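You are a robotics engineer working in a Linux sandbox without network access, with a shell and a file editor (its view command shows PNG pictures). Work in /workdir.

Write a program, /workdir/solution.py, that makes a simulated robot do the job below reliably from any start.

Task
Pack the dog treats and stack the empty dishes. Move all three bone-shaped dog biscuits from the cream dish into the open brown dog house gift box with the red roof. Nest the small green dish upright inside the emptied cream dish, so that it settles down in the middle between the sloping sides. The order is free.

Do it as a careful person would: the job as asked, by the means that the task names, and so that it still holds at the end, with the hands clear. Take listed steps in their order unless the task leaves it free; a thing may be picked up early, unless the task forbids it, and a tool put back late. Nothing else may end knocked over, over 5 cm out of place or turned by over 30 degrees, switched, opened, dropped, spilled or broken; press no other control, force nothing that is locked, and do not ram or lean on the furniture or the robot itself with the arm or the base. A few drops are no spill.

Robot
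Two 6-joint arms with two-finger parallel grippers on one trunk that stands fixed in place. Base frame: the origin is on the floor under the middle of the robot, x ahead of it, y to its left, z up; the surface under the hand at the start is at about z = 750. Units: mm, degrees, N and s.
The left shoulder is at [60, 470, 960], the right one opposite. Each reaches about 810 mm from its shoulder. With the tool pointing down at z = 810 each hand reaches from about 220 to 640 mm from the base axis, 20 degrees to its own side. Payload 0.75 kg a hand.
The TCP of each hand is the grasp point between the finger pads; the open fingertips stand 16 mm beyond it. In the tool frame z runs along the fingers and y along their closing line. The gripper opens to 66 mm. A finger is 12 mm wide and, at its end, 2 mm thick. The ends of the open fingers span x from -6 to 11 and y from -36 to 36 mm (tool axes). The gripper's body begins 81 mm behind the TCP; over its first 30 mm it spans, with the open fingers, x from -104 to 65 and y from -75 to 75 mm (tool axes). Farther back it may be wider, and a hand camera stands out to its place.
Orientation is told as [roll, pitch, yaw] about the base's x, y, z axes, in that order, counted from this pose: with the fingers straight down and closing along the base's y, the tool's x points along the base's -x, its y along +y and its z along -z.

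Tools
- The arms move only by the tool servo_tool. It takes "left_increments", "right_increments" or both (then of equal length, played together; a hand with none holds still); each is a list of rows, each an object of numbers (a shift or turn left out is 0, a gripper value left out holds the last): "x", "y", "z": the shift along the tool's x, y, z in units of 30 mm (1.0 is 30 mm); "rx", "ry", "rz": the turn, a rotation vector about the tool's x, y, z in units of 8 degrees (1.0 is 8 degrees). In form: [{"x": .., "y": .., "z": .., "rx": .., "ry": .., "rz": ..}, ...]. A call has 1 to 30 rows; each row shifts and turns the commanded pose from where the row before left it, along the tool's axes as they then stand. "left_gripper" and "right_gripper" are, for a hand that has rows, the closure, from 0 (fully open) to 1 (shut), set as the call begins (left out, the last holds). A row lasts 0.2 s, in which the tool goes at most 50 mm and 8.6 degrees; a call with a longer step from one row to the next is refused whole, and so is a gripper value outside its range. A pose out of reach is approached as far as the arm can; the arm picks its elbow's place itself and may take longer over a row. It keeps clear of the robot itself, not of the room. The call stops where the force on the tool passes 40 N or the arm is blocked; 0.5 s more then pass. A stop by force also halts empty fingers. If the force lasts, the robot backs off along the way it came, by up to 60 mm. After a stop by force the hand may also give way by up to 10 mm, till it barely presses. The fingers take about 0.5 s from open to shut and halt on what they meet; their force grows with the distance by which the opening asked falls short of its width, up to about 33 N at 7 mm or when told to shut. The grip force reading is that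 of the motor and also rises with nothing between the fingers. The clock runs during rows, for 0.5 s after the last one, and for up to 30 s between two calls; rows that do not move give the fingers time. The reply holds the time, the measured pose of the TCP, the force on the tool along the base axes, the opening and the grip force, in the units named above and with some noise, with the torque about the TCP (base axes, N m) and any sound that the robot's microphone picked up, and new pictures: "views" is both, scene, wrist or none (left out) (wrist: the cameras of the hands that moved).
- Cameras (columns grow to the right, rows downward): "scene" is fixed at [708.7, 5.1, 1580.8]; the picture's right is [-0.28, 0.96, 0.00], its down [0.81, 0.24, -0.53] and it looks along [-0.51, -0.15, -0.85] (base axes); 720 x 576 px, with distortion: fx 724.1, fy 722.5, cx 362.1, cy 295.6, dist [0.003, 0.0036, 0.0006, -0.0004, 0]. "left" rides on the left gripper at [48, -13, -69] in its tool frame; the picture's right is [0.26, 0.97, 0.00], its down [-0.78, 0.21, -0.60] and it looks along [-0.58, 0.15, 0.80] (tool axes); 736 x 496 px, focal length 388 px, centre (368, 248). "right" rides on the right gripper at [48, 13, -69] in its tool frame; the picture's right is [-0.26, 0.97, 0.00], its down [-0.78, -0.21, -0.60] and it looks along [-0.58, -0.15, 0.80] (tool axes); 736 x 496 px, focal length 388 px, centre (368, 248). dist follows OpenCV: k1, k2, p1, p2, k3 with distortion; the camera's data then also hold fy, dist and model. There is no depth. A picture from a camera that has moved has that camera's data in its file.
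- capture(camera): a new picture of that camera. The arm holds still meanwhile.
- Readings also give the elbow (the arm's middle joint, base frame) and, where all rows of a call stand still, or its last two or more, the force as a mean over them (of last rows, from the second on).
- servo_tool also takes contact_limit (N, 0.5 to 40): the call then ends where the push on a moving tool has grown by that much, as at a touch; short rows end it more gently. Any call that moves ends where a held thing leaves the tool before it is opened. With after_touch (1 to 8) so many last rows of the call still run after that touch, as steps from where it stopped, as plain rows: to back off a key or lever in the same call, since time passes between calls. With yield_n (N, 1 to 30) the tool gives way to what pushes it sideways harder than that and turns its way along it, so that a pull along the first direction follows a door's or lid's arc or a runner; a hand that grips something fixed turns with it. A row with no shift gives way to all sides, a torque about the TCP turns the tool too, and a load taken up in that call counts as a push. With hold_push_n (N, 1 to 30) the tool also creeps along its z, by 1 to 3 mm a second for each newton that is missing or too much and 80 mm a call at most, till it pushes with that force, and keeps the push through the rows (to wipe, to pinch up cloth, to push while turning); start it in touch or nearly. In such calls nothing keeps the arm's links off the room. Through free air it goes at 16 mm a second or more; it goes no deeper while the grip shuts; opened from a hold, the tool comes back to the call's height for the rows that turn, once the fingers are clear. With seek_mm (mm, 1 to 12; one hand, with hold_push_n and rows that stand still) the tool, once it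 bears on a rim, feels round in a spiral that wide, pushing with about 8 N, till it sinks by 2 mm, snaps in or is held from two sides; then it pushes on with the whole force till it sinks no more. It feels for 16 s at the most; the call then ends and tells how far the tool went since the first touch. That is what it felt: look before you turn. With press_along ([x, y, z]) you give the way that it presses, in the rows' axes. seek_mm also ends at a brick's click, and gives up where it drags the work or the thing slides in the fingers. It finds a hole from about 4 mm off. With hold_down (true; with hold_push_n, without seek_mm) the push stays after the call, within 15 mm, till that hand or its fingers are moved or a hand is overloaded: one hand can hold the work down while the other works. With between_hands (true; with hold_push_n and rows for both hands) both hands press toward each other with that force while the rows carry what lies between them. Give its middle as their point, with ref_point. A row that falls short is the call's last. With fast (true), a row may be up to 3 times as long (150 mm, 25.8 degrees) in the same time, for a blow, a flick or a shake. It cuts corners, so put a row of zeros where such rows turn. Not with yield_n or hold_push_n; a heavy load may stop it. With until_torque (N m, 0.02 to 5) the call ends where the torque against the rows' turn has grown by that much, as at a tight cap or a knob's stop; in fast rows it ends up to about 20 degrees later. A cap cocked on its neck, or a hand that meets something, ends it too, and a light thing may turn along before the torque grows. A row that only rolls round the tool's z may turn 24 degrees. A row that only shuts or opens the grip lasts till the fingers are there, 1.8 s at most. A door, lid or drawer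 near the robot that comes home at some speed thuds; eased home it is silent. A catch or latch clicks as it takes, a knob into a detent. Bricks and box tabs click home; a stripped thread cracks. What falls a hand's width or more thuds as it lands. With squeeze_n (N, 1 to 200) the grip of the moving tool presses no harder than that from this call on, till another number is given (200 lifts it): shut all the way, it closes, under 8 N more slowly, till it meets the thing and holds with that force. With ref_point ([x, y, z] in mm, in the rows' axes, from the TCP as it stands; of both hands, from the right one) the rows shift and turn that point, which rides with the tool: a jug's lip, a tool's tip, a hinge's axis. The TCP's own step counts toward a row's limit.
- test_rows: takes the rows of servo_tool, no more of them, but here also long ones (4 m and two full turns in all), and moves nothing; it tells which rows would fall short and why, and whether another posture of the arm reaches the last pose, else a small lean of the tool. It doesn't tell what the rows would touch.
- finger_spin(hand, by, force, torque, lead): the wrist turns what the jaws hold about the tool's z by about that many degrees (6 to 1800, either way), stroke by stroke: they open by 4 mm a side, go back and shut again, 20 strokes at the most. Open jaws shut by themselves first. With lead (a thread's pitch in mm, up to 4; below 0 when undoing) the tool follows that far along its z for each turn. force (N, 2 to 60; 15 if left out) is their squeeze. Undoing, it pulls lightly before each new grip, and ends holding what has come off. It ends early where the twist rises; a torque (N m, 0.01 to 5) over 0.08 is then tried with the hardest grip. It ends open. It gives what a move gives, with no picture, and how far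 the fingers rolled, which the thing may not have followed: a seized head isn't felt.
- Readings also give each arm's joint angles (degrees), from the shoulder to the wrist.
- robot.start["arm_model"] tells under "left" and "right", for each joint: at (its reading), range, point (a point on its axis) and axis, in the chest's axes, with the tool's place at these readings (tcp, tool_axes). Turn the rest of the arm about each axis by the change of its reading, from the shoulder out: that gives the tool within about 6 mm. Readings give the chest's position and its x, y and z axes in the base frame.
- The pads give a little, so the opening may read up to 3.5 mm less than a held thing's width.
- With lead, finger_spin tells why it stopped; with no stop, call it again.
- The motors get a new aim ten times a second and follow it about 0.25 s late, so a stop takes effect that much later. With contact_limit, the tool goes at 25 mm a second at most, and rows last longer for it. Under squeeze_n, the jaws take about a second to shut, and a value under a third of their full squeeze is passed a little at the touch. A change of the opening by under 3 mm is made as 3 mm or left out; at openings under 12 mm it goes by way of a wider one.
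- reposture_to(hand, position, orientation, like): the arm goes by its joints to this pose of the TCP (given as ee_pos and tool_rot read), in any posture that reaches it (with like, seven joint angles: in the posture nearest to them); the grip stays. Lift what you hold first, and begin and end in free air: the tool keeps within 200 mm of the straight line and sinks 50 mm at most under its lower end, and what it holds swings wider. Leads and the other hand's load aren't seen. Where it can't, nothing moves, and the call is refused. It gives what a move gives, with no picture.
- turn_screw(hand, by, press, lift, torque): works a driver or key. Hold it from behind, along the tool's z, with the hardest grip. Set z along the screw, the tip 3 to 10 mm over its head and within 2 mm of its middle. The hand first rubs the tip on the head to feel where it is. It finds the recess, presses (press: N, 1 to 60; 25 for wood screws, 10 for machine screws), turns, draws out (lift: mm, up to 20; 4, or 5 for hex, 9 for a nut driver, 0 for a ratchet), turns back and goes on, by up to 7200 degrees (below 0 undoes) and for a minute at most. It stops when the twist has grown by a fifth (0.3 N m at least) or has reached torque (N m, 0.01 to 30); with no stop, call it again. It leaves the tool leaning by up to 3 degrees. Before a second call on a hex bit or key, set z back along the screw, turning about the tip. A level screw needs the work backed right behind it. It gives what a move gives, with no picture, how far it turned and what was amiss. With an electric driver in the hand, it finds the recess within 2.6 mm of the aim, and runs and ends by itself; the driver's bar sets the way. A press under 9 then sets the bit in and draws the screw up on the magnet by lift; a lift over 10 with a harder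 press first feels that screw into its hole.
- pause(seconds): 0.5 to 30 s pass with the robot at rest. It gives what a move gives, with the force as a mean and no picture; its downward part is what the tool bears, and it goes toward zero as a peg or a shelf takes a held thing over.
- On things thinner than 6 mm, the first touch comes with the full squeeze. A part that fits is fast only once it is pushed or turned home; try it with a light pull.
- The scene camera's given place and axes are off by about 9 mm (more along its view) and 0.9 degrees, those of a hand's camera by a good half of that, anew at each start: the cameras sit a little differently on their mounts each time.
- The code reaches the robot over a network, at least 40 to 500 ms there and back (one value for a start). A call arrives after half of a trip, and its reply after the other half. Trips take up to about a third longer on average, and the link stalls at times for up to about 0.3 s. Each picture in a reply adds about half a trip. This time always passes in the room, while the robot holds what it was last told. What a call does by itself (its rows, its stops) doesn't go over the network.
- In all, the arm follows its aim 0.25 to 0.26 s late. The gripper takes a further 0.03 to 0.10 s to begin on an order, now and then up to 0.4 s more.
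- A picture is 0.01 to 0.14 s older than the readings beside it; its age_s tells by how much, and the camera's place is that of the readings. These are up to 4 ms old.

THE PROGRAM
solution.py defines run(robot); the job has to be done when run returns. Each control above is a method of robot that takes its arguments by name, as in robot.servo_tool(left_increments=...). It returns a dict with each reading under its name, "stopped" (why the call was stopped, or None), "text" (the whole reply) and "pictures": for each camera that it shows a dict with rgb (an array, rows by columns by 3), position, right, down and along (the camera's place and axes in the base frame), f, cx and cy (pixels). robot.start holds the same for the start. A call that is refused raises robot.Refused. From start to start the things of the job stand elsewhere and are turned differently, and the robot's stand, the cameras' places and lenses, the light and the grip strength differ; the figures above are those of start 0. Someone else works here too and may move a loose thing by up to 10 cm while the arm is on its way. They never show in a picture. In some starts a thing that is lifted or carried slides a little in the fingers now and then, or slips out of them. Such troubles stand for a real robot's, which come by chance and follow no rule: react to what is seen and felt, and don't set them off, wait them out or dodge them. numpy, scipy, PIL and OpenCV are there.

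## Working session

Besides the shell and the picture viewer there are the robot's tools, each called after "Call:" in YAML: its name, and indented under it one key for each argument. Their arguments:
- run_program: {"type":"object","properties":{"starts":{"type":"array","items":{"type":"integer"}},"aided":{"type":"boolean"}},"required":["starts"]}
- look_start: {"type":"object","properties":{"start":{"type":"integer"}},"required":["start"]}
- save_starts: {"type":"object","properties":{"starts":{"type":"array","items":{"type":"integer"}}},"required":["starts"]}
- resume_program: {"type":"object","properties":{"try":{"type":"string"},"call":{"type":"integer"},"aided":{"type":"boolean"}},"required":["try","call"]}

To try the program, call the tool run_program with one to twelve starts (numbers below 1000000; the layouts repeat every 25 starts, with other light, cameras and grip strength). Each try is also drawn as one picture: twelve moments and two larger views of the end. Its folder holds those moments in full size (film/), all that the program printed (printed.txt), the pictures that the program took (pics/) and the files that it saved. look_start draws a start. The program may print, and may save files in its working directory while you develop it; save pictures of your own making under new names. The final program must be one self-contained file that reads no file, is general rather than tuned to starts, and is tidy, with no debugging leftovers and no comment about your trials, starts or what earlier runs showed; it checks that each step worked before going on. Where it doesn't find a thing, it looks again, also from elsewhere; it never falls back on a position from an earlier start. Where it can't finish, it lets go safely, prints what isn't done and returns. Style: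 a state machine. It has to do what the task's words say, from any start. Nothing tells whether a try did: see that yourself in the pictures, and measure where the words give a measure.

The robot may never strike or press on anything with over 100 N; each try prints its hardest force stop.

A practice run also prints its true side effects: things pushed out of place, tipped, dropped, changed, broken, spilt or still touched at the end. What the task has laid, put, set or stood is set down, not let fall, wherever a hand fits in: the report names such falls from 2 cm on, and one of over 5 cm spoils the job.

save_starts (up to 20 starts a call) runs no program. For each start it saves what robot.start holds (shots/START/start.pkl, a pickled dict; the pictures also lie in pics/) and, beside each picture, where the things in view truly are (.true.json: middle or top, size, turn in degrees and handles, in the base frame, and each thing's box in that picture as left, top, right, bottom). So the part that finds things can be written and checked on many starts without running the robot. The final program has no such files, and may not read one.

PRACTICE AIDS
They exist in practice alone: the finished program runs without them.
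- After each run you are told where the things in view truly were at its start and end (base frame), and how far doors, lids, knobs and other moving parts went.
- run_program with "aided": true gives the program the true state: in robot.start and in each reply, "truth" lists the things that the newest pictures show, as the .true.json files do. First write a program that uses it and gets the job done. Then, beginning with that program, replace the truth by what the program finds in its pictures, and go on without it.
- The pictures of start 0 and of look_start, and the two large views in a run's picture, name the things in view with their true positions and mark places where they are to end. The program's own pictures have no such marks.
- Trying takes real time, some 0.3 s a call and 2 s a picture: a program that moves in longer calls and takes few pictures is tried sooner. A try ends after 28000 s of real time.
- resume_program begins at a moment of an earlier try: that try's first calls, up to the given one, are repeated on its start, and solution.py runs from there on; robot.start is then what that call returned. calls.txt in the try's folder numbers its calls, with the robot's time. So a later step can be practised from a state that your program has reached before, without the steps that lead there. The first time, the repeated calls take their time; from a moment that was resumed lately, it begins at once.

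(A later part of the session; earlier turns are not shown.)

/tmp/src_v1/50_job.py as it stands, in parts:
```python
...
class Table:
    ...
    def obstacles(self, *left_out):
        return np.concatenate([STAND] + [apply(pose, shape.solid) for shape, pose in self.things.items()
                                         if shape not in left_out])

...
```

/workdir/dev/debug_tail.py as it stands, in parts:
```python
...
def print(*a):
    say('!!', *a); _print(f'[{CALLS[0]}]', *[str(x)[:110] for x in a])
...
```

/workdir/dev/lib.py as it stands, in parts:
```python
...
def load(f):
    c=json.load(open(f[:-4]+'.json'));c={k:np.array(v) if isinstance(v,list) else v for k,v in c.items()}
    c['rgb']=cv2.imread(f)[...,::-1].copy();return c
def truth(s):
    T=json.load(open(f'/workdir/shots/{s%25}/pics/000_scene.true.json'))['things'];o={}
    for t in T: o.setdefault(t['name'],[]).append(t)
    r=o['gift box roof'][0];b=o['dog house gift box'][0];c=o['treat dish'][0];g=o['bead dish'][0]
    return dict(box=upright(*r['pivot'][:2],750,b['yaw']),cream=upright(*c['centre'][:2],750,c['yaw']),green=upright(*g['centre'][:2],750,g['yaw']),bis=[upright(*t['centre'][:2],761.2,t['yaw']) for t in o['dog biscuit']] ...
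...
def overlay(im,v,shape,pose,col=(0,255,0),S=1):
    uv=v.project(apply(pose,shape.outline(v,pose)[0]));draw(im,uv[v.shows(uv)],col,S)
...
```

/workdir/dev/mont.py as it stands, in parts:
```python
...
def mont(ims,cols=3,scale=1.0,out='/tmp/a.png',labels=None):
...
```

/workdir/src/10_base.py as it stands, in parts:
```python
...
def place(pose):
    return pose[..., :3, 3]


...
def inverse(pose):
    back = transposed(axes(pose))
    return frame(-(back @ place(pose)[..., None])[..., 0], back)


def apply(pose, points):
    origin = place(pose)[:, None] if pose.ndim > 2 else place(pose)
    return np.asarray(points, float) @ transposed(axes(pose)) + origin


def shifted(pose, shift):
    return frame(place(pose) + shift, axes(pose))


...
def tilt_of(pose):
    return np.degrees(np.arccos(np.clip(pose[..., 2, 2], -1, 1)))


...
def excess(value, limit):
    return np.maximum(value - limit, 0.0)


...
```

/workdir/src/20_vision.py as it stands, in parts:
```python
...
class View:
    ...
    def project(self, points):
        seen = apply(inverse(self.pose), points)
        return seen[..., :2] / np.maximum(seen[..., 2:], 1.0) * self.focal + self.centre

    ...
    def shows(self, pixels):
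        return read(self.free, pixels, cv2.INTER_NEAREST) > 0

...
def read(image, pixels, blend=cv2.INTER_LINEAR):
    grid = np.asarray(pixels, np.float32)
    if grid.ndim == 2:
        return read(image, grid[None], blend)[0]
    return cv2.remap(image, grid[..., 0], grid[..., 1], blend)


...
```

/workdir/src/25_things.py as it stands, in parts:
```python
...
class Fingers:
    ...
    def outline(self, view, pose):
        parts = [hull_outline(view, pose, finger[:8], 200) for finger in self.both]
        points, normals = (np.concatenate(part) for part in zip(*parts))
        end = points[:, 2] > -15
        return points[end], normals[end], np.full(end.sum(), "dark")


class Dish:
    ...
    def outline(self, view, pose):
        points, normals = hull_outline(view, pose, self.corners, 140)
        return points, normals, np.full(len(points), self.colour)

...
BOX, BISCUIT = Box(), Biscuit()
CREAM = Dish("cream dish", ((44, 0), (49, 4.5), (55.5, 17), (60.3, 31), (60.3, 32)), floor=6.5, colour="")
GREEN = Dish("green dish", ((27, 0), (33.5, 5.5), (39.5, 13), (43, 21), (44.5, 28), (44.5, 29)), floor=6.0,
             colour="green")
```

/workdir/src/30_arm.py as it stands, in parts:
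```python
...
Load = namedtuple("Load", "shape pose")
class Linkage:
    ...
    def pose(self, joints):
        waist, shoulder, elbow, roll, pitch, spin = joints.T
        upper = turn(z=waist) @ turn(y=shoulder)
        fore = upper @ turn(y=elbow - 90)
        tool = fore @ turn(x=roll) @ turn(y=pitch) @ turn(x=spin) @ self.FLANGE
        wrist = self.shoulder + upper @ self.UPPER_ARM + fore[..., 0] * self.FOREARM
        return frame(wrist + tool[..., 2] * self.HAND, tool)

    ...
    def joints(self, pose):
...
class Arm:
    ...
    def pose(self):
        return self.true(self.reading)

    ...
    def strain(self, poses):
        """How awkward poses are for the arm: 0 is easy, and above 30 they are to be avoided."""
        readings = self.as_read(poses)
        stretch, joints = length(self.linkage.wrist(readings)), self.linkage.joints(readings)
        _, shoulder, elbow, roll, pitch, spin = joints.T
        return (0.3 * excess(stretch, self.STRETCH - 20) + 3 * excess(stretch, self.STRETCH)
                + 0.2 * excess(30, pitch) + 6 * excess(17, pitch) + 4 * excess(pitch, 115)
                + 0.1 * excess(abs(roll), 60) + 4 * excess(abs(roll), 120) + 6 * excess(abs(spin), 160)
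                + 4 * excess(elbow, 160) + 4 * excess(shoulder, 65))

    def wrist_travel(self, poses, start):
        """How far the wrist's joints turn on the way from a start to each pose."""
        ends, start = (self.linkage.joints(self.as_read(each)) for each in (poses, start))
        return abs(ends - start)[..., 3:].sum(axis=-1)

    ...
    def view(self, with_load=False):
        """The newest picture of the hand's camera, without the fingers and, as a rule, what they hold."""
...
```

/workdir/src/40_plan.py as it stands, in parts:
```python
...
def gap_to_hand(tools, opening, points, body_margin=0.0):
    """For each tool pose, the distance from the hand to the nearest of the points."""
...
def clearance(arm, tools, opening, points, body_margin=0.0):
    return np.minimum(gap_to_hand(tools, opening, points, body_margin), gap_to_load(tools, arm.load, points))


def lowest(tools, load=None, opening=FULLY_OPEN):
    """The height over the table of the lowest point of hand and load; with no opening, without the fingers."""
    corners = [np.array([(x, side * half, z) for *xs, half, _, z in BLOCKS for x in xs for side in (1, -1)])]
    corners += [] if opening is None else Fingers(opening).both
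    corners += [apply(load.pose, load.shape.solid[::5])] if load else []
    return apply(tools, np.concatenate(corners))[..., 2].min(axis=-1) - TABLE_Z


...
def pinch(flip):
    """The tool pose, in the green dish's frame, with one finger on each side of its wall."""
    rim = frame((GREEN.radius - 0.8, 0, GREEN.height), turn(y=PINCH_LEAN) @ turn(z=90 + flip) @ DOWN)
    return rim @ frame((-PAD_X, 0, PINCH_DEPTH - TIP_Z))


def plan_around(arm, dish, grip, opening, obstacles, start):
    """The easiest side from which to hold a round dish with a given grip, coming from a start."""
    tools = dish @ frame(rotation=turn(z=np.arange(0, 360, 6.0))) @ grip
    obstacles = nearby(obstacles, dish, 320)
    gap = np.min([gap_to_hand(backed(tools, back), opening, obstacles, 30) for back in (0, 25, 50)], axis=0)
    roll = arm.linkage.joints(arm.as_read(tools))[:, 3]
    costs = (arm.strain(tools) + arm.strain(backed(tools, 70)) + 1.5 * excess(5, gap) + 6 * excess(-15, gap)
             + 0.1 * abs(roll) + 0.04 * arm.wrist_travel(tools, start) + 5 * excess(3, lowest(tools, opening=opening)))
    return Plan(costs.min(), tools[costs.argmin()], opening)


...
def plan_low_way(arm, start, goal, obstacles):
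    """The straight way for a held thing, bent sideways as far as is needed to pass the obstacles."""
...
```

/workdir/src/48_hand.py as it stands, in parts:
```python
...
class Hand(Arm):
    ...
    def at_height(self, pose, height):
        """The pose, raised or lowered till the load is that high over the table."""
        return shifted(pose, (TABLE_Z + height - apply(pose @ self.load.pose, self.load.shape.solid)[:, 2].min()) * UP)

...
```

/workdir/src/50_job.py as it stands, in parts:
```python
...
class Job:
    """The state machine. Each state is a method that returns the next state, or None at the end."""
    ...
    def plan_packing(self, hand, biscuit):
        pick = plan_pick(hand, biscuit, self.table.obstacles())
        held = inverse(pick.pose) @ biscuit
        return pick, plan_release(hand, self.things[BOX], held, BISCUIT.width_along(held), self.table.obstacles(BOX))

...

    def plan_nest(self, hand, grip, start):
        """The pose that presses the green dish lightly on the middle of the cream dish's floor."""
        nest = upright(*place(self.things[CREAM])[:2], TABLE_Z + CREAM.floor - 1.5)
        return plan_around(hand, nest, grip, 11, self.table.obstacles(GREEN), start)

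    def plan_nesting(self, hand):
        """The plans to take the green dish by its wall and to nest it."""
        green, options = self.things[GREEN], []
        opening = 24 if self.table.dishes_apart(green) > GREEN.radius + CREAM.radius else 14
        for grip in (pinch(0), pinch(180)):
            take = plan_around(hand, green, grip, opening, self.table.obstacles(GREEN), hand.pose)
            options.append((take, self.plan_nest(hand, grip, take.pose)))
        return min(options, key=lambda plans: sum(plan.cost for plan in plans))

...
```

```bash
            hand.inspect(BOX)
        cream = hand.inspect(CREAM, plans[hand][1].pose)
        if hand.spot(GREEN, cream, 30) and apart(self.things[GREEN], cream) < min(3 + 1.5 * self.nestings, 9):
            self.nested = {dish: self.things[dish] for dish in (GREEN, CREAM)}
            return self.survey
        return self.choose if self.table.update_biscuits(hand.view(), cream, 45) else self.reach_dish

    def reach_dish(self):
        hand = self.hand
        green = hand.inspect(GREEN, self.plan_nesting(hand)[0].pose)
        hand.plan = self.plan_nesting(hand)[0]
        if hand.plan.cost > TOO_COSTLY:
            raise Setback("there is no safe grip on the green dish")
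        tilt = 5.0 if self.table.may_lean(GREEN, green) else 1.5
        self.target = hand.close_in(green, lambda expected: hand.relocate(GREEN, expected, tilt), 45)
        return self.take_dish

    def take_dish(self):
        hand = self.hand
        hand.arrive()
        hand.grip(GREEN, self.target, FULL_SQUEEZE)
        if not self.table.may_lean(GREEN, self.target):
            hand.rise += self.table.floor_under(self.target, [CREAM]) - place(self.target)[2]
        hand.way_out = hand.at_height(hand.pose, max(CARRY_HEIGHT, lowest(hand.pose, hand.load) + 8))
        hand.withdraw(look="wrist")
        self.check_dish_grip()
        return self.carry_dish

    def check_dish_grip(self):
        hand = self.hand
        if not hand.measure_load():
            raise Setback("the green dish is not in the fingers")
        if hand.pinch_depth() < 7 or tilt_of(hand.pose @ hand.load.pose @ inverse(self.target)) > 180:
            raise Setback("the green dish has slid too far in the fingers")

    def carry_dish(self):
        """Bring the green dish up to the side of the cream dish, and see that this still stands there."""
        hand, table, cream = self.hand, self.table, self.things[CREAM]
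        goal = self.plan_nest(hand, inverse(hand.load.pose), hand.pose).pose
        way = plan_low_way(hand, hand.pose, hand.at_height(goal, CARRY_HEIGHT), table.obstacles(CREAM))
        way = way[:np.argmax(apart(way @ hand.load.pose, cream) < GREEN.radius + CREAM.radius + 14)]
        if len(way) < 2:
            return self.centre_dish
        hand.follow(way, 60, look="both")
        self.target = hand.pose @ hand.load.pose
        table.watch(table.scene(hand.reply), (BOX, CREAM))
        self.check_dish_grip()
        return self.centre_dish if self.things[CREAM] is cream else self.carry_dish

    def centre_dish(self):
        """Lift the green dish over the rim and hold it above the middle."""
        hand = self.hand
        for looks in range(4):
            hand.plan = self.plan_nest(hand, inverse(hand.load.pose), hand.pose)
            over = hand.at_height(hand.plan.pose, CROSSING_HEIGHT)
            if looks and apart(hand.pose @ hand.load.pose, self.things[CREAM]) < 5:
                break
            raised = hand.at_height(hand.pose, CROSSING_HEIGHT)
            across = plan_low_way(hand, raised, over, self.table.obstacles(CREAM))
            hand.follow(np.concatenate([line_between(hand.pose, raised), across]), 50, look="both")
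            if not hand.measure_load():
                raise Setback("the green dish is not in the fingers")
            self.table.watch(self.table.scene(hand.reply), [CREAM])
            seen = hand.relocate(CREAM, self.things[CREAM], 0.5)
            self.things[CREAM] = self.table.standing(hand.view(), CREAM, seen)
        hand.plan = self.plan_nest(hand, inverse(hand.load.pose), hand.pose)
        return self.set_dish

    def set_dish(self):
        self.hand.set_down(self.hand.plan.pose, self.hand.plan.opening)
        self.nestings += 1
        return self.check_dishes

    # -- after a setback

    def recover(self):
        """Get clear of whatever the hand was at, and go on with what it holds or else from the start."""
        hand = self.hand
        if hand.load and hand.has_lost_load():
            self.search_from(hand.pose)
            self.table.dismissed.clear()
            hand.forget_load()
        hand.withdraw()
        if hand.load is None:
            return self.survey
        if hand.load.shape is BISCUIT and BOX in self.things and not self.giving_up:
            return self.find_box
        return self.put_down

    def put_down(self):
        """Set the load on a free part of the table, near the last place at which it was safe."""
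        hand, table = self.hand, self.table
        shape, held = hand.load
        spot = table.free_spot(self.target, length(shape.solid[:, :2]).max() + (0 if shape is GREEN else 25))
        if shape is GREEN:
            goal = plan_around(hand, upright(*spot), inverse(held), 11, table.obstacles(), hand.pose).pose
            height = CARRY_HEIGHT if apart(hand.pose @ held, frame(spot)) < 10 else CROSSING_HEIGHT
            raised = hand.at_height(hand.pose, height)
            across = plan_low_way(hand, raised, hand.at_height(goal, height), table.obstacles(CREAM))
            hand.follow(np.concatenate([line_between(hand.pose, raised), across]), 50)
        else:
            goal = upright(*spot, yaw=yaw_of(hand.pose @ frame(rotation=DOWN))) @ frame(rotation=DOWN)
            hand.travel(hand.at_height(goal, 40))
        hand.set_down(hand.at_height(goal, -1), min(hand.opening + 9, FULLY_OPEN))
        table.dismissed.clear()
        self.search_from(goal)
        return self.survey


def run(robot):
    Job(robot).run()
EOF
python3 - <<'EOF'
def sub(f,a,b):
    s=open(f).read(); assert a in s,(f,a); open(f,'w').write(s.replace(a,b,1))
sub('/workdir/src/10_base.py','''    """A step did not work out."""
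''','''    """A step did not work out."""


class Lost(Setback):
    """A thing is not where it was last seen."""

    def __init__(self, message, last_seen):
        super().__init__(message)
        self.last_seen = last_seen
''')
sub('/workdir/src/25_things.py','''    REACH, SUPPORT = 7.0, 0.5
''','''    REACH, SUPPORT, LEAST_OPENING = 7.0, 0.5, 0.3
''')
sub('/workdir/src/25_things.py','''    REACH, SUPPORT = 3.0, 0.68
''','''    REACH, SUPPORT, LEAST_OPENING = 3.0, 0.68, 2.5
''')
sub('/workdir/src/50_job.py',''' or tilt_of(hand.pose @ hand.load.pose @ inverse(self.target)) > 180''','')
EOF
cat > dev/debug_tail.py <<'EOF'


# ---- development logging
import pickle, time, traceback
np.set_printoptions(precision=1, suppress=True, linewidth=200)
LOG = []; TXT = []; CALLS = [0]; CUR = {}
_print = print
def say(*a): TXT.append(' '.join(str(x) for x in a))
def print(*a):
    say('!!', *a); _print(f'[{CALLS[0]}]', *[str(x)[:110] for x in a])
class Spy:
    def __init__(s, r): s.r = r; s.start = r.start; s.Refused = r.Refused; s.last = {}
    def __getattr__(s, n):
        def call(**k):
            o = getattr(s.r, n)(**k); CALLS[0] += 1
            t = o['text'].lower()
            if o['stopped'] or 'sound' in t or 'thud' in t: say('   TEXT', o['stopped'], [l for l in o['text'].split('\n') if 'sound' in l.lower() or 'thud' in l])
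            if o.get('truth'):
                now = {}
                for t in o['truth']:
                    if t['name'] in ('dog biscuit', 'dog house gift box', 'bead dish', 'treat dish'): now.setdefault(t['name'][:9], []).append((*t['centre'], t.get('yaw'), t.get('tilt')))
                new = {k: v for k, v in now.items() if s.last.get(k) != v}; s.last.update(now)
                if new: say('   truth', new)
            return o
        return call
def _state(name):
    f = getattr(Job, name)
    def g(s): say('##', name); return f(s)
    setattr(Job, name, g)
for _n in 'survey search reach_biscuit take_biscuit find_box reach_box release_biscuit check_dishes reach_dish take_dish carry_dish centre_dish set_dish recover put_down'.split():
    if hasattr(Job, _n): _state(_n)
_follow = Arm.follow
def follow(s, way, speed, **k):
    q0 = s.linkage.joints(s.reading)
    try: _follow(s, way, speed, **k)
    finally:
        q = s.linkage.joints(s.reading)
        say(f'[{CALLS[0]}] t={s.reply["time_s"]:.0f} {s.hand[0]} to', place(way[-1]), 'err', place(s.pose) - place(way[-1]), 'rot', length(turn_between(s.pose, way[-1])).round(1), 'q', q.round(), 'F', np.array(s.reply[s.hand + '_wrist_force']).round(), 'op', s.opening, s.reply[s.hand + '_grasp_force'])
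        LOG.append(dict(kind='move', call=CALLS[0], hand=s.hand, way=s.linkage.joints(s.as_read(way)), q0=q0, q=q, aim=s.linkage.joints(s.aim), stopped=s.reply['stopped'], load=s.load and s.load.shape is GREEN, err=place(s.pose) - place(way[-1]), F=s.reply[s.hand + '_wrist_force'], speed=speed))
Arm.follow = follow
_view = View.__init__
def vinit(s, picture, pose, cast):
    _view(s, picture, pose, cast); s.key = (int(np.asarray(picture['rgb'])[::7, ::7].astype(np.int64).sum())); s.cast = cast; s.call = CALLS[0]; s.scene = picture['rgb'].shape[0] > 520
View.__init__ = vinit
_fit = fit
NAMES = {BOX: 'BOX', CREAM: 'CREAM', GREEN: 'GREEN', BISCUIT: 'BISCUIT'}
FREE = {}
def fit(view, shape, guess, spread, reach):
    r = _fit(view, shape, guess, spread, reach)
    if shape in NAMES:
        free = None if view.scene else FREE.setdefault((view.key, int(view.free.sum())), np.packbits(view.free))
        LOG.append(dict(kind='fit', key=view.key, call=view.call, scene=view.scene, cast=view.cast, view=view.pose.copy(), name=NAMES[shape], guess=guess, pose=r.pose, support=r.support, shown=r.shown, spread=spread, reach=reach, free=free, tool=CUR['job'].hand.pose if 'job' in CUR else None))
    return r
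def _tell(tag, shape, r, guess=None):
    say(f'      {tag} {NAMES[shape]} {place(r.pose)}', '' if guess is None else f'd {place(r.pose) - place(guess)}', f'yaw {yaw_of(r.pose):.1f} tilt {tilt_of(r.pose):.1f} sup {r.support:.2f} shown {r.shown:.2f}')
_distinct = distinct
def distinct(view, shape, sightings):
    k = _distinct(view, shape, sightings)
    if not view.scene or shape is BISCUIT:
        for r in k: _tell('scene' if view.scene else 'found', shape, r)
        if not k and sightings: _tell('NONE; best', shape, max(sightings, key=merit))
    return k
_again = find_again
def find_again(view, shape, expected, spread, shifts):
    n = len(LOG); p = _again(view, shape, expected, spread, shifts)
    b = max((Sighting(l['pose'], l['support'], l['shown']) for l in LOG[n:]), key=merit)
    _tell(('again' if p is not None else 'AGAIN FAILED') + f' x{len(LOG) - n}', shape, b, expected); return p
_level = Arm.level_by
def level_by(s, seen):
    r = _level(s, seen); say('      level: skew', Rotation.from_matrix(s.skew).as_rotvec(degrees=True), 'rise', round(s.rise, 1), '->', place(r)); return r
Arm.level_by = level_by
_ml = Hand.measure_load
def ml(s):
    r = _ml(s); say('      load', r, place(s.load.pose), 'z', axes(s.load.pose)[:, 2] * 57.3, f'depth {s.pinch_depth():.1f}' if s.load.shape is GREEN else ''); return r
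Hand.measure_load = ml
_ci = Hand.close_in
def ci(s, thing, rel, *so):
    say(f'   plan cost {s.plan.cost:.0f} at', place(s.plan.pose), 'lean', round(180 - tilt_of(s.plan.pose)), 'opening', round(s.plan.opening), 'standoffs', np.array(so)); return _ci(s, thing, rel, *so)
Hand.close_in = ci
_watch = Table.watch
def watch(s, view, shapes):
    before = dict(s.things); _watch(s, view, shapes)
    for k, p in s.things.items():
        if before.get(k) is not p: say('      watch', NAMES[k], place(p), f'{yaw_of(p):.0f}', 'was', place(before[k]) if k in before else None)
Table.watch = watch
def dump():
    pickle.dump(LOG, open('log.pkl', 'wb')); open('log.txt', 'w').write('\n'.join(TXT) + '\n')
def run(robot):
    t0 = time.time()
    try:
        CUR['job'] = Job(Spy(robot)); CUR['job'].run()
    except Exception:
        say(traceback.format_exc()); _print(traceback.format_exc()[-900:])
    _print('calls', CALLS[0], 'real s', round(time.time() - t0), 'cpu s', round(time.process_time()))
    dump()
EOF
./build.sh dev; awk 'length>120{print FILENAME": "FNR}' src/*.py; python3 -m pyflakes solution.py 2>/dev/null | head
```

```text
1633 solution.py
```

```bash
cd /workdir; cat > dev/t_plan.py <<'EOF'
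from dev.lib import *
class R:
    Refused=KeyError
R.start=pickle.load(open('/workdir/shots/0/start.pkl','rb'))
job=Job(R)
for h in job.hands: h.reading=h.home
for s in map(int,sys.argv[1:]) if len(sys.argv)>1 else range(25):
    T=truth(s);t0=time.time()
    job.things.update({BOX:T['box'],CREAM:T['cream'],GREEN:T['green']})
    out=f'{s:2d}'
    for a in job.hands:
        a.load=None;a.reading=a.home
        p,r=job.plan_packing(a,T['bis'][2]);held=inverse(p.pose)@T['bis'][2]
        loc=inverse(T['box'])@r.pose;j=a.linkage.joints(r.pose)
        out+=f' | pick {p.cost:3.0f} rel {r.cost:4.0f} at {place(loc@held).round()} lean {180-tilt_of(loc):2.0f} g {gap_to_hand(r.pose[None],r.opening,apply(T["box"],BOX.solid))[0]:.1f}'
    a=job.hands[0];t,n=job.plan_nesting(a);a.reading=t.pose;a.load=Load(GREEN,inverse(t.pose)@T['green']);a.opening=2
    g=job.things.pop(GREEN);st=a.at_height(t.pose,24);w=plan_low_way(a,st,a.at_height(n.pose,24),job.table.obstacles(CREAM))
    out+=f' | dish {t.cost:.0f}+{n.cost:.0f} side {place(a.load.pose)[1]:.0f} q {a.linkage.joints(t.pose)[3:].round()} {a.linkage.joints(n.pose)[3:].round()} clear {clearance(a,w,2,job.table.obstacles(CREAM)).min():.0f}'
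    print(out,f'{time.time()-t0:.1f}s',flush=True)
EOF
(python3 -m dev.t_plan > /tmp/plan.txt 2>&1 &) ; python3 -m dev.t_scene | cut -c1-170; sleep 20; cat /tmp/plan.txt
```

```text
 0 | box 16.2 -0.5 0.98 1.00 | cream 15.8 0.91 1.00 | green 13.5 0.99 1.00 | 17/0.95 17/0.95 17/0.88 0.9s
 1 | box  8.4 -1.2 0.99 1.00 alt0.61 | cream  4.0 0.92 1.00 | green 11.9 0.57 1.00 | 11/1.00 12/1.00 11/0.99 0.8s
 2 | box 12.1  1.0 0.98 1.00 | cream 14.9 0.93 1.00 | green 12.4 0.97 1.00 | 13/0.95 10/0.93 10/0.88 0.8s
 3 | box 10.1  0.6 0.98 0.99 | cream  9.9 0.92 1.00 | green 13.7 0.96 1.00 | 7/0.88 17/0.86 7/0.76 0.8s
 4 | box 10.1  0.4 0.99 1.00 | cream  4.1 0.86 1.00 | green 16.3 0.98 1.00 | 6/0.88 6/0.88 6/0.79 0.7s
 5 | box  6.3  0.3 0.96 1.00 | cream  4.2 1.00 1.00 | green  9.9 0.99 1.00 | 3/0.95 3/0.91 3/0.88 0.8s
 6 | box 12.8  1.2 0.97 1.00 | cream 14.9 0.95 1.00 | green 14.8 0.94 1.00 | 7/0.90 6/0.89 6/0.81 1.0s
 7 | box 22.4  1.6 1.00 1.00 | cream 21.8 0.96 1.00 | green 22.5 0.95 1.00 | 4/1.00 19/1.00 4/0.97 0.8s
 8 | box 10.3 -0.9 0.94 1.00 | cream 18.2 0.90 1.00 alt0.56 | green 18.0 0.91 1.00 | 7/1.00 7/0.96 7/0.87 0.9s
 9 | box 13.6  0.9 0.99 1.00 | cream  9.5 0.99 1.00 alt0.51 | green 13.5 0.88 1.00 | 8/1.00 8/1.00 8/0.99 0.8s
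10 | box 17.7 -1.0 0.92 1.00 | cream 16.5 0.76 1.00 | green 17.5 0.82 1.00 | 6/0.93 19/0.93 6/0.89 1.0s
11 | box 22.3  1.1 0.93 1.00 | cream 26.1 0.85 1.00 | green 26.5 0.89 1.00 | 14/0.89 35/0.86 14/0.79 0.8s
12 | box 19.9  1.0 0.96 1.00 | cream 18.7 0.91 1.00 | green 12.8 0.91 1.00 | 20/1.00 6/1.00 6/1.00 1.0s
13 | box 21.0  0.3 0.97 0.96 | cream 23.0 0.92 1.00 | green 25.9 0.98 1.00 | 18/0.96 24/0.96 18/0.93 0.8s
14 | box 14.7  0.8 0.98 1.00 | cream 13.5 0.95 1.00 | green 15.0 0.95 1.00 | 9/0.91 10/0.89 9/0.78 0.8s
15 | box  5.6 -1.1 0.99 1.00 | cream  4.8 0.96 1.00 | green 10.5 0.96 1.00 | 15/1.00 15/1.00 15/0.99 0.8s
16 | box 11.4 -0.5 0.99 1.00 | cream 12.1 0.94 1.00 | green 14.7 0.94 1.00 | 16/1.00 16/1.00 16/0.96 0.8s
17 | box  5.2 -0.6 1.00 1.00 | cream 10.6 0.90 1.00 | green  7.9 0.97 1.00 | 6/0.89 6/0.88 6/0.78 0.8s
18 | box 12.2  0.0 0.98 1.00 | cream 14.1 0.86 1.00 | green 17.8 0.98 1.00 | 17/0.91 6/0.89 6/0.83 0.8s
19 | box 19.2 -0.3 0.98 1.00 | cream 17.6 1.00 1.00 | green 23.6 0.96 1.00 | 20/1.00 20/0.97 20/0.95 0.7s
20 | box 19.7  0.7 0.99 1.00 | cream 15.6 0.79 1.00 | green 12.0 0.99 1.00 | 15/0.95 8/0.94 8/0.93 0.8s
21 | box  8.9 -0.1 1.00 1.00 | cream  7.7 0.97 1.00 | green 15.6 0.97 1.00 | 13/0.86 13/0.83 13/0.79 0.9s
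22 | box 10.4  0.5 0.99 1.00 | cream  6.2 0.96 1.00 | green 15.6 0.86 1.00 | 11/1.00 11/0.98 10/0.96 0.8s
23 | box  7.6  0.9 1.00 1.00 | cream  9.6 0.90 1.00 alt0.51 | green 16.1 0.92 1.00 | 15/1.00 14/0.98 15/0.98 0.8s
24 | box 14.1 -0.2 0.88 1.00 | cream 16.2 0.95 1.00 | green 13.2 0.97 1.00 | 14/0.92 15/0.86 15/0.77 0.8s
25 | box  8.5  0.2 0.98 1.00 | cream  2.7 0.88 1.00 | green  5.5 0.92 1.00 | 16/0.89 16/0.88 15/0.83 0.9s
26 | box  9.0 -0.8 0.98 1.00 | cream 12.8 1.00 1.00 | green 10.3 0.91 1.00 | 11/1.00 11/0.99 11/0.98 0.8s
27 | box 22.1  0.1 0.98 0.86 | cream 22.7 0.90 1.00 | green 27.7 0.97 1.00 | 28/0.97 8/0.95 8/0.88 0.8s
28 | box 13.4 -0.2 0.95 1.00 | cream 10.1 0.91 1.00 | green 18.1 0.93 1.00 | 14/0.99 15/0.98 14/0.93 0.7s
29 | box 11.5  1.4 0.99 1.00 | cream  9.0 0.95 1.00 | green 11.5 0.96 1.00 | 14/1.00 14/1.00 14/0.93 0.8s
30 | box 15.6 -0.3 0.98 1.00 | cream 16.1 0.90 1.00 | green 18.1 0.97 1.00 | 19/0.95 19/0.93 19/0.88 0.8s
31 | box 11.3 -0.3 0.99 1.00 | cream 23.6 0.78 1.00 | green 31.7 0.80 1.00 | 26/1.00 25/1.00 26/0.98 0.8s
32 | box  8.9  0.1 0.99 0.68 | cream 14.5 0.94 1.00 | green  1.3 0.97 1.00 | 13/0.91 14/0.91 13/0.84 0.8s
33 | box  9.3  0.9 0.94 1.00 | cream 13.2 0.76 1.00 | green 12.5 0.73 1.00 | 15/0.92 16/0.87 15/0.84 0.8s
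34 | box 17.7  0.1 0.96 1.00 | cream 11.6 0.95 1.00 | green  5.2 0.97 1.00 | 11/0.91 11/0.91 11/0.83 0.8s
35 | box 15.6  0.7 0.99 1.00 | cream 17.3 0.89 1.00 | green 18.5 0.94 1.00 | 17/0.91 17/0.89 17/0.83 0.7s
36 | box  3.6  0.6 1.00 0.98 | cream  6.1 1.00 1.00 | green  1.4 0.88 1.00 | 9/0.96 7/0.95 8/0.92 0.7s
37 | box 11.5 -0.5 0.96 0.92 | cream  8.8 0.90 1.00 | green  3.5 0.98 1.00 | 2/0.80 3/0.79 0.7s
38 | box  6.4 -0.3 0.99 1.00 | cream  7.5 0.95 1.00 | green  8.1 0.99 1.00 | 8/0.93 9/0.91 8/0.88 0.7s
39 | box 17.0 -0.1 0.99 1.00 | cream 13.0 0.99 1.00 | green 18.7 0.97 1.00 | 8/1.00 23/0.99 8/0.99 0.9s
 0 | pick   5 rel   34 at [  2. -16.  62.] lean 15 g 5.5 | pick   5 rel   55 at [ -6. -16.  95.] lean 43 g 6.1 | dish 5+22 side 32 q [ -0.  64. -90.] [22. 35. 33.] clear 35 0.7s
 1 | pick   6 rel   44 at [  7. -16.  84.] lean 13 g 5.8 | pick  49 rel   63 at [  8. -16.  91.] lean 57 g 5.5 | dish 6+20 side 32 q [ 25.  50. -17.] [-2. 27. 95.] clear 33 0.9s
 2 | pick   4 rel   46 at [  0. -16.  84.] lean 22 g 5.6 | pick  25 rel   32 at [ -1. -15.  56.] lean 33 g 5.8 | dish 4+18 side -32 q [-0. 64. 90.] [-18.  75.  30.] clear 24 0.7s
 3 | pick   9 rel   36 at [  5. -15.  60.] lean 38 g 5.9 | pick  14 rel   57 at [ -5. -16. 102.] lean 37 g 5.5 | dish 4+20 side -32 q [-1. 76. 89.] [-20.  67.   1.] clear 33 0.7s
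 4 | pick  18 rel   69 at [ 11. -16. 107.] lean 50 g 5.6 | pick   4 rel   44 at [ -7. -16.  79.] lean 28 g 5.8 | dish 4+20 side -32 q [-1. 75. 87.] [-20.  62. -10.] clear 35 0.7s
 5 | pick   6 rel   57 at [-12. -16. 101.] lean 44 g 5.5 | pick   6 rel   46 at [  2. -16.  86.] lean 16 g 5.6 | dish 4+19 side -32 q [-1. 69. 87.] [-20.  69.  11.] clear 23 0.7s
 6 | pick   4 rel   65 at [-11. -16. 108.] lean 49 g 5.7 | pick  25 rel  258 at [ 13. -15. 143.] lean 71 g 14.0 | dish 5+18 side -32 q [-1. 64. 88.] [-18.  75.  30.] clear 60 0.7s
 7 | pick   4 rel   34 at [  0. -15.  58.] lean 24 g 5.6 | pick   4 rel   40 at [  9. -15.  69.] lean 32 g 5.7 | dish 4+19 side -32 q [-1. 75. 87.] [-20.  69.  11.] clear 45 0.8s
 8 | pick   4 rel   49 at [ -1. -17.  87.] lean 28 g 5.8 | pick   4 rel   32 at [  1. -14.  55.] lean 37 g 5.7 | dish 4+19 side -32 q [-0. 64. 89.] [-20.  69.  11.] clear 46 0.7s
 9 | pick   7 rel   87 at [-10. -17. 122.] lean 69 g 18.7 | pick   5 rel   56 at [-11. -16. 101.] lean 40 g 5.6 | dish 5+19 side 32 q [  0.  66. -89.] [21. 66. -2.] clear 80 0.6s
10 | pick  18 rel   51 at [  9. -16.  79.] lean 53 g 5.5 | pick   6 rel   50 at [ -2. -16.  88.] lean 22 g 5.6 | dish 4+20 side -32 q [-0. 80. 89.] [-20.  62. -10.] clear 45 0.8s
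11 | pick   7 rel   41 at [ -3. -16.  75.] lean 13 g 5.6 | pick   5 rel   32 at [ -1. -16.  58.] lean 24 g 5.6 | dish 5+21 side 32 q [ -0.  63. -90.] [ 1. 32. 88.] clear 30 0.7s
12 | pick   6 rel   34 at [  1. -16.  65.] lean 10 g 5.7 | pick  12 rel   42 at [  5. -16.  76.] lean 22 g 5.8 | dish 5+19 side 32 q [ 14.  65. -55.] [26. 45. -0.] clear 39 0.8s
13 | pick   9 rel   46 at [  3. -16.  79.] lean 42 g 5.8 | pick  14 rel   34 at [  5. -16.  59.] lean 33 g 6.0 | dish 4+20 side -32 q [-1. 76. 88.] [-20.  67.   1.] clear 32 0.7s
14 | pick   4 rel   44 at [  8. -16.  78.] lean 29 g 5.8 | pick  25 rel   62 at [-11. -15. 106.] lean 51 g 13.6 | dish 4+17 side -32 q [-1. 74. 87.] [-18.  75.  30.] clear 25 0.8s
15 | pick  18 rel  329 at [-15. -16. 147.] lean 75 g 13.7 | pick   4 rel   53 at [  9. -16.  95.] lean 28 g 5.6 | dish 5+17 side 32 q [ 18.  73. -34.] [20. 66.  7.] clear 99 0.7s
16 | pick   4 rel   55 at [  9. -16.  98.] lean 40 g 5.6 | pick   4 rel   33 at [ -0. -16.  60.] lean 20 g 5.5 | dish 4+19 side -32 q [-1. 77. 87.] [-20.  69.  11.] clear 38 0.7s
17 | pick   7 rel   48 at [ -0. -16.  87.] lean 30 g 5.6 | pick   6 rel   50 at [ -2. -16.  88.] lean 24 g 6.0 | dish 4+19 side -32 q [-0. 80. 89.] [-20.  69.  11.] clear 20 0.7s
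18 | pick  18 rel   42 at [ 11. -16.  73.] lean 27 g 5.6 | pick  12 rel   49 at [ -4. -16.  89.] lean 33 g 5.6 | dish 6+16 side -32 q [-26.  45.   0.] [-20.  58. -16.] clear 28 0.8s
19 | pick   7 rel   52 at [  1. -16.  94.] lean 28 g 5.6 | pick   6 rel   34 at [ -2. -15.  60.] lean 15 g 5.5 | dish 5+17 side -32 q [-11.  71.  60.] [-20.  69.  11.] clear 42 0.9s
20 | pick   6 rel   34 at [  0. -16.  60.] lean 17 g 5.6 | pick   6 rel   61 at [-10. -16. 105.] lean 42 g 5.6 | dish 4+19 side -32 q [-1. 70. 87.] [-20.  69.  11.] clear 25 0.8s
21 | pick   7 rel   33 at [  1. -15.  56.] lean 39 g 6.1 | pick   5 rel   38 at [  5. -16.  70.] lean 11 g 6.2 | dish 4+18 side 32 q [  8.  80. -69.] [21. 66. -2.] clear 44 0.8s
22 | pick  18 rel   79 at [-13. -16. 109.] lean 58 g 10.1 | pick   4 rel   51 at [  5. -16.  93.] lean 25 g 5.6 | dish 4+20 side -32 q [-1. 78. 87.] [-20.  62. -10.] clear 44 0.7s
23 | pick   7 rel   64 at [  7. -16. 102.] lean 50 g 5.5 | pick   7 rel   34 at [ -3. -16.  62.] lean 12 g 5.6 | dish 4+19 side -32 q [-0. 74. 90.] [-20.  69.  11.] clear 32 0.7s
24 | pick   4 rel   45 at [  7. -16.  81.] lean 27 g 5.6 | pick  12 rel   61 at [ 11. -15. 101.] lean 47 g 11.7 | dish 4+17 side -32 q [-0. 66. 90.] [ 15.  77. 135.] clear 30 0.7s
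```

```bash
cd /workdir; python3 - <<'EOF'
def sub(f,a,b):
    s=open(f).read(); assert a in s,(f,a); open(f,'w').write(s.replace(a,b,1))
sub('src/40_plan.py','''def plan_around(arm, dish, grip, opening, obstacles, start):
    """The easiest side from which to hold a round dish with a given grip, coming from a start."""''','''def plan_around(arm, dish, grip, opening, obstacles, like=None):
    """The easiest side from which to hold a round dish with a given grip, if need be with the wrist like another."""''')
sub('src/40_plan.py','''             + 0.1 * abs(roll) + 0.04 * arm.wrist_travel(tools, start) + 5 * excess(3, lowest(tools, opening=opening)))
''','''             + 0.1 * abs(roll) + 5 * excess(3, lowest(tools, opening=opening)))
    if like is not None:
        costs += 0.06 * arm.wrist_travel(tools, like)
''')
sub('src/50_job.py','def plan_nest(self, hand, grip, start):','def plan_nest(self, hand, grip, like=None):')
sub('src/50_job.py','self.table.obstacles(GREEN), start)','self.table.obstacles(GREEN), like)')
sub('src/50_job.py','''            take = plan_around(hand, green, grip, opening, self.table.obstacles(GREEN), hand.pose)
            options.append((take, self.plan_nest(hand, grip, take.pose)))
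''','''            nest = self.plan_nest(hand, grip)
            options.append((plan_around(hand, green, grip, opening, self.table.obstacles(GREEN), nest.pose), nest))
''')
EOF
cat > /tmp/t.py <<'EOF'
from dev.lib import *
class R:
    Refused=KeyError
R.start=pickle.load(open('/workdir/shots/0/start.pkl','rb'))
job=Job(R);T=truth(3);job.things.update({BOX:T['box'],CREAM:T['cream']});ims=[]
for a in job.hands:
  for flip in (0,180):
    a.load=Load(GREEN,inverse(pinch(flip)));a.opening=2;n=job.plan_nest(a,pinch(flip))
    for tag,p in (('over',a.at_height(n.pose,41)),('stage',shifted(a.at_height(n.pose,24),(0,-119*a.side,0)))):
        a.reading=p;v=a.view();pts=CREAM.outline(v,T['cream'])[0];sh=v.shows(v.project(apply(T['cream'],pts)))
        v2=a.view(True);g=a.pose@a.load.pose;sg=v2.shows(v2.project(apply(g,GREEN.outline(v2,g)[0])))
        print(a.hand,flip,place(a.load.pose),tag,'cream shown',sh.mean().round(2),'green',sg.mean().round(2),n.cost,gap_to_hand(n.pose[None],11,apply(T['cream'],CREAM.solid)))
        im=np.dstack([v.free*90+v2.free*60]*3).astype(np.uint8);overlay(im,v,CREAM,T['cream']);ims.append(im)
mont(ims,4,.4)
EOF
PYTHONPATH=. python3 /tmp/t.py;  python3 -m dev.t_plan | sed 's/.*| dish/dish/'
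```

```text
dish 12+14 side 32 q [ 22.  48. -46.] [ 3. 26. 83.] clear 39 0.6s
dish 8+13 side -32 q [-19.  18. -55.] [ -3.  28. -83.] clear 34 0.8s
dish 13+14 side -32 q [-24.  47.  42.] [ -2.  24. -86.] clear 25 0.7s
dish 11+13 side 32 q [34. 34. -9.] [ 0. 33. 90.] clear 78 0.6s
dish 11+13 side 32 q [ 33.  35. -11.] [-0. 35. 91.] clear 75 0.6s
dish 12+13 side 32 q [ 37.  32. -17.] [ 2. 29. 86.] clear 74 0.6s
dish 13+14 side -32 q [-18.  53.  54.] [ -2.  24. -86.] clear 27 0.6s
dish 11+13 side 32 q [35. 32. -7.] [ 2. 29. 86.] clear 74 0.7s
dish 13+13 side 32 q [ 24.  46. -43.] [ 2. 29. 86.] clear 74 0.6s
dish 12+13 side 32 q [ 28.  42. -34.] [ 1. 32. 88.] clear 38 0.5s
dish 11+13 side 32 q [32. 35. -4.] [-0. 35. 91.] clear 75 0.7s
dish 13+13 side 32 q [  2.  63. -87.] [ 1. 32. 88.] clear 32 0.7s
dish 11+15 side 32 q [37. 29. -5.] [ 7. 21. 76.] clear 37 0.7s
dish 11+13 side 32 q [35. 31. -4.] [ 0. 33. 90.] clear 82 0.6s
dish 12+14 side -32 q [-36.  30.   7.] [ -2.  24. -86.] clear 28 0.7s
dish 3+13 side 32 q [-1. 21. 92.] [-0. 35. 91.] clear 75 0.6s
dish 11+13 side 32 q [35. 29.  1.] [ 2. 29. 86.] clear 74 0.7s
dish 10+13 side 32 q [34. 29.  6.] [ 2. 29. 86.] clear 62 0.7s
dish 3+13 side -32 q [  0.  20. -90.] [ -1.  35. -88.] clear 28 0.7s
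dish 11+13 side 32 q [34. 31. -2.] [ 2. 29. 86.] clear 44 0.7s
dish 12+13 side 32 q [ 36.  32. -16.] [ 2. 29. 86.] clear 56 0.7s
dish 10+13 side 32 q [32. 30.  8.] [ 1. 32. 88.] clear 38 0.7s
dish 11+13 side 32 q [32. 36. -9.] [-0. 35. 91.] clear 75 0.6s
dish 11+13 side 32 q [35. 32. -9.] [ 2. 29. 86.] clear 74 0.6s
dish 3+14 side -32 q [ 15.  57. 122.] [ 15.  77. 135.] clear 21 0.6sTraceback (most recent call last):
  File "/tmp/t.py", line 1, in <module>
    from dev.lib import *
  File "/workdir/dev/lib.py", line 3, in <module>
    from mont import mont
  File "/workdir/dev/mont.py", line 1, in <module>
    import sys,cv2,numpy as np
ModuleNotFoundError: No module named 'cv2'
```

View /tmp/a.png

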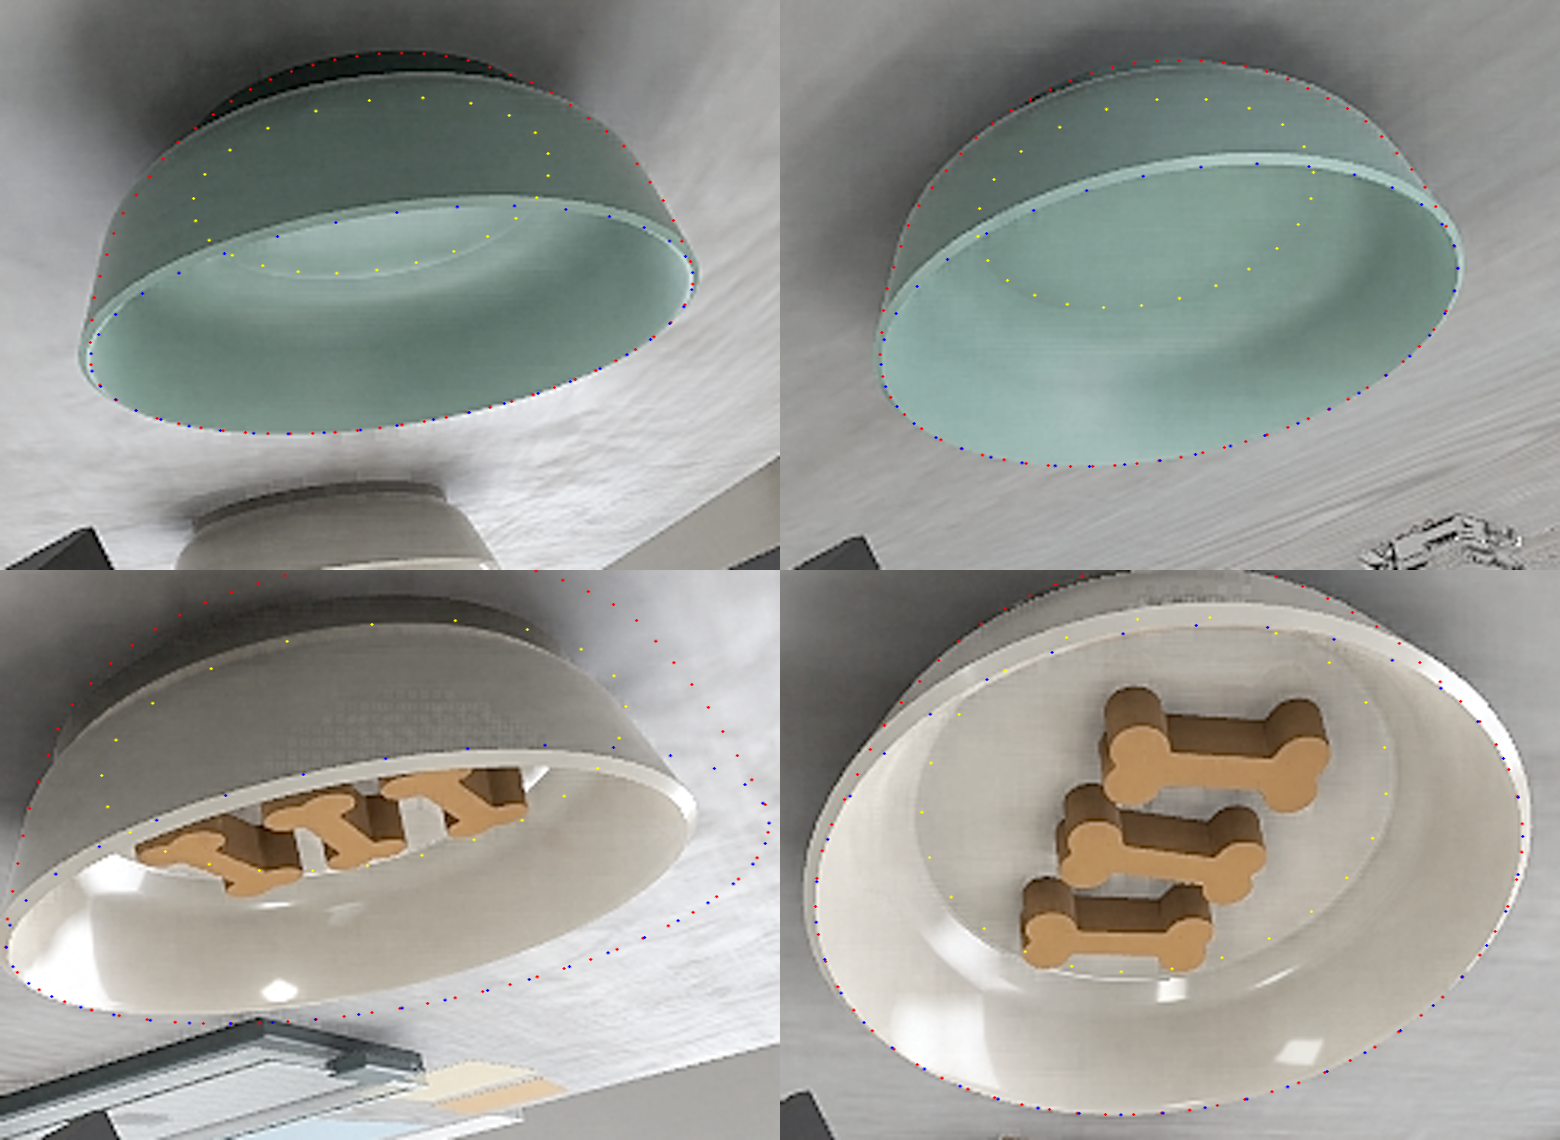

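```bash
cd /workdir; sed -i 's/0.2 \* excess(30, pitch)/0.25 * excess(45, pitch)/' src/30_arm.py; cp /tmp/t.py dev/t_tmp.py; python3 -m dev.t_tmp;  python3 -m dev.t_plan | sed 's/.*| dish/dish/'
```

```text
right 0 [ 4.  31.9 39.6] over cream shown 0.15 green 0.29 14.811053400227523 [-3.5]
right 0 [ 4.  31.9 39.6] stage cream shown 0.04 green 0.29 14.811053400227523 [-3.5]
right 180 [  4.  -31.9  39.6] over cream shown 0.16 green 0.6 14.662180635414444 [-3.4]
right 180 [  4.  -31.9  39.6] stage cream shown 0.06 green 0.6 14.662180635414444 [-3.4]
left 0 [ 4.  31.9 39.6] over cream shown 0.16 green 0.59 14.662180635414444 [-3.4]
left 0 [ 4.  31.9 39.6] stage cream shown 0.09 green 0.59 14.662180635414444 [-3.4]
left 180 [  4.  -31.9  39.6] over cream shown 0.14 green 0.26 14.894573017173645 [-3.6]
left 180 [  4.  -31.9  39.6] stage cream shown 0.0 green 0.26 14.894573017173645 [-3.6]
dish 8+18 side 32 q [ 22.  48. -46.] [22. 35. 33.] clear 39 0.6s
dish 10+15 side -32 q [ 13.  76. 125.] [-20.  70.  16.] clear -6 0.8s
dish 4+14 side -32 q [-17.  55.  55.] [-18.  75.  30.] clear 60 0.6s
dish 6+15 side -32 q [-26.  47.  27.] [-20.  47. -27.] clear 78 0.6s
dish 7+15 side 32 q [ 26.  47. -27.] [18. 46. 37.] clear 53 0.6s
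dish 6+15 side -32 q [-25.  47.  37.] [-22.  46. -20.] clear 42 0.6s
dish 4+14 side -32 q [-18.  53.  54.] [-18.  75.  30.] clear 43 0.6s
dish 5+15 side 32 q [ 26.  47. -27.] [22. 48. 16.] clear 41 0.7s
dish 6+15 side 32 q [ 22.  49. -46.] [22. 48. 16.] clear 42 0.6s
dish 6+15 side 32 q [ 19.  54. -51.] [21. 66. -2.] clear 87 0.5s
dish 7+15 side 32 q [ 26.  48. -21.] [18. 46. 37.] clear 59 0.7s
dish 13+18 side 32 q [  2.  63. -87.] [ 1. 32. 88.] clear 32 0.7s
dish 4+16 side 32 q [ 28.  45. -26.] [26. 45. -0.] clear 40 0.8s
dish 6+15 side -32 q [-26.  47.  26.] [-20.  47. -27.] clear 82 0.7s
dish 4+14 side -32 q [-17.  61.  49.] [-18.  75.  30.] clear 60 0.7s
dish 5+15 side 32 q [26. 45.  1.] [18. 46. 37.] clear 128 0.7s
dish 5+15 side 32 q [ 21.  56. -37.] [22. 59.  0.] clear 35 0.7s
dish 5+15 side -32 q [-26.  47.  21.] [-22.  46. -20.] clear 42 0.7s
dish 5+15 side -32 q [-26.  45.   0.] [-19.  50. -28.] clear 28 0.7s
dish 7+15 side -32 q [-16.  65.  49.] [-22.  46. -20.] clear 28 0.7s
dish 6+15 side -32 q [-26.  46.  33.] [-22.  46. -20.] clear 42 0.7s
dish 4+15 side 32 q [ 19.  62. -36.] [21. 66. -2.] clear 54 0.7s
dish 7+15 side 32 q [ 27.  46. -21.] [18. 46. 37.] clear 108 0.7s
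dish 6+15 side -32 q [-26.  47.  29.] [-22.  46. -20.] clear 42 0.7s
dish 3+14 side -32 q [ 15.  57. 122.] [ 15.  77. 135.] clear 21 0.6s
```

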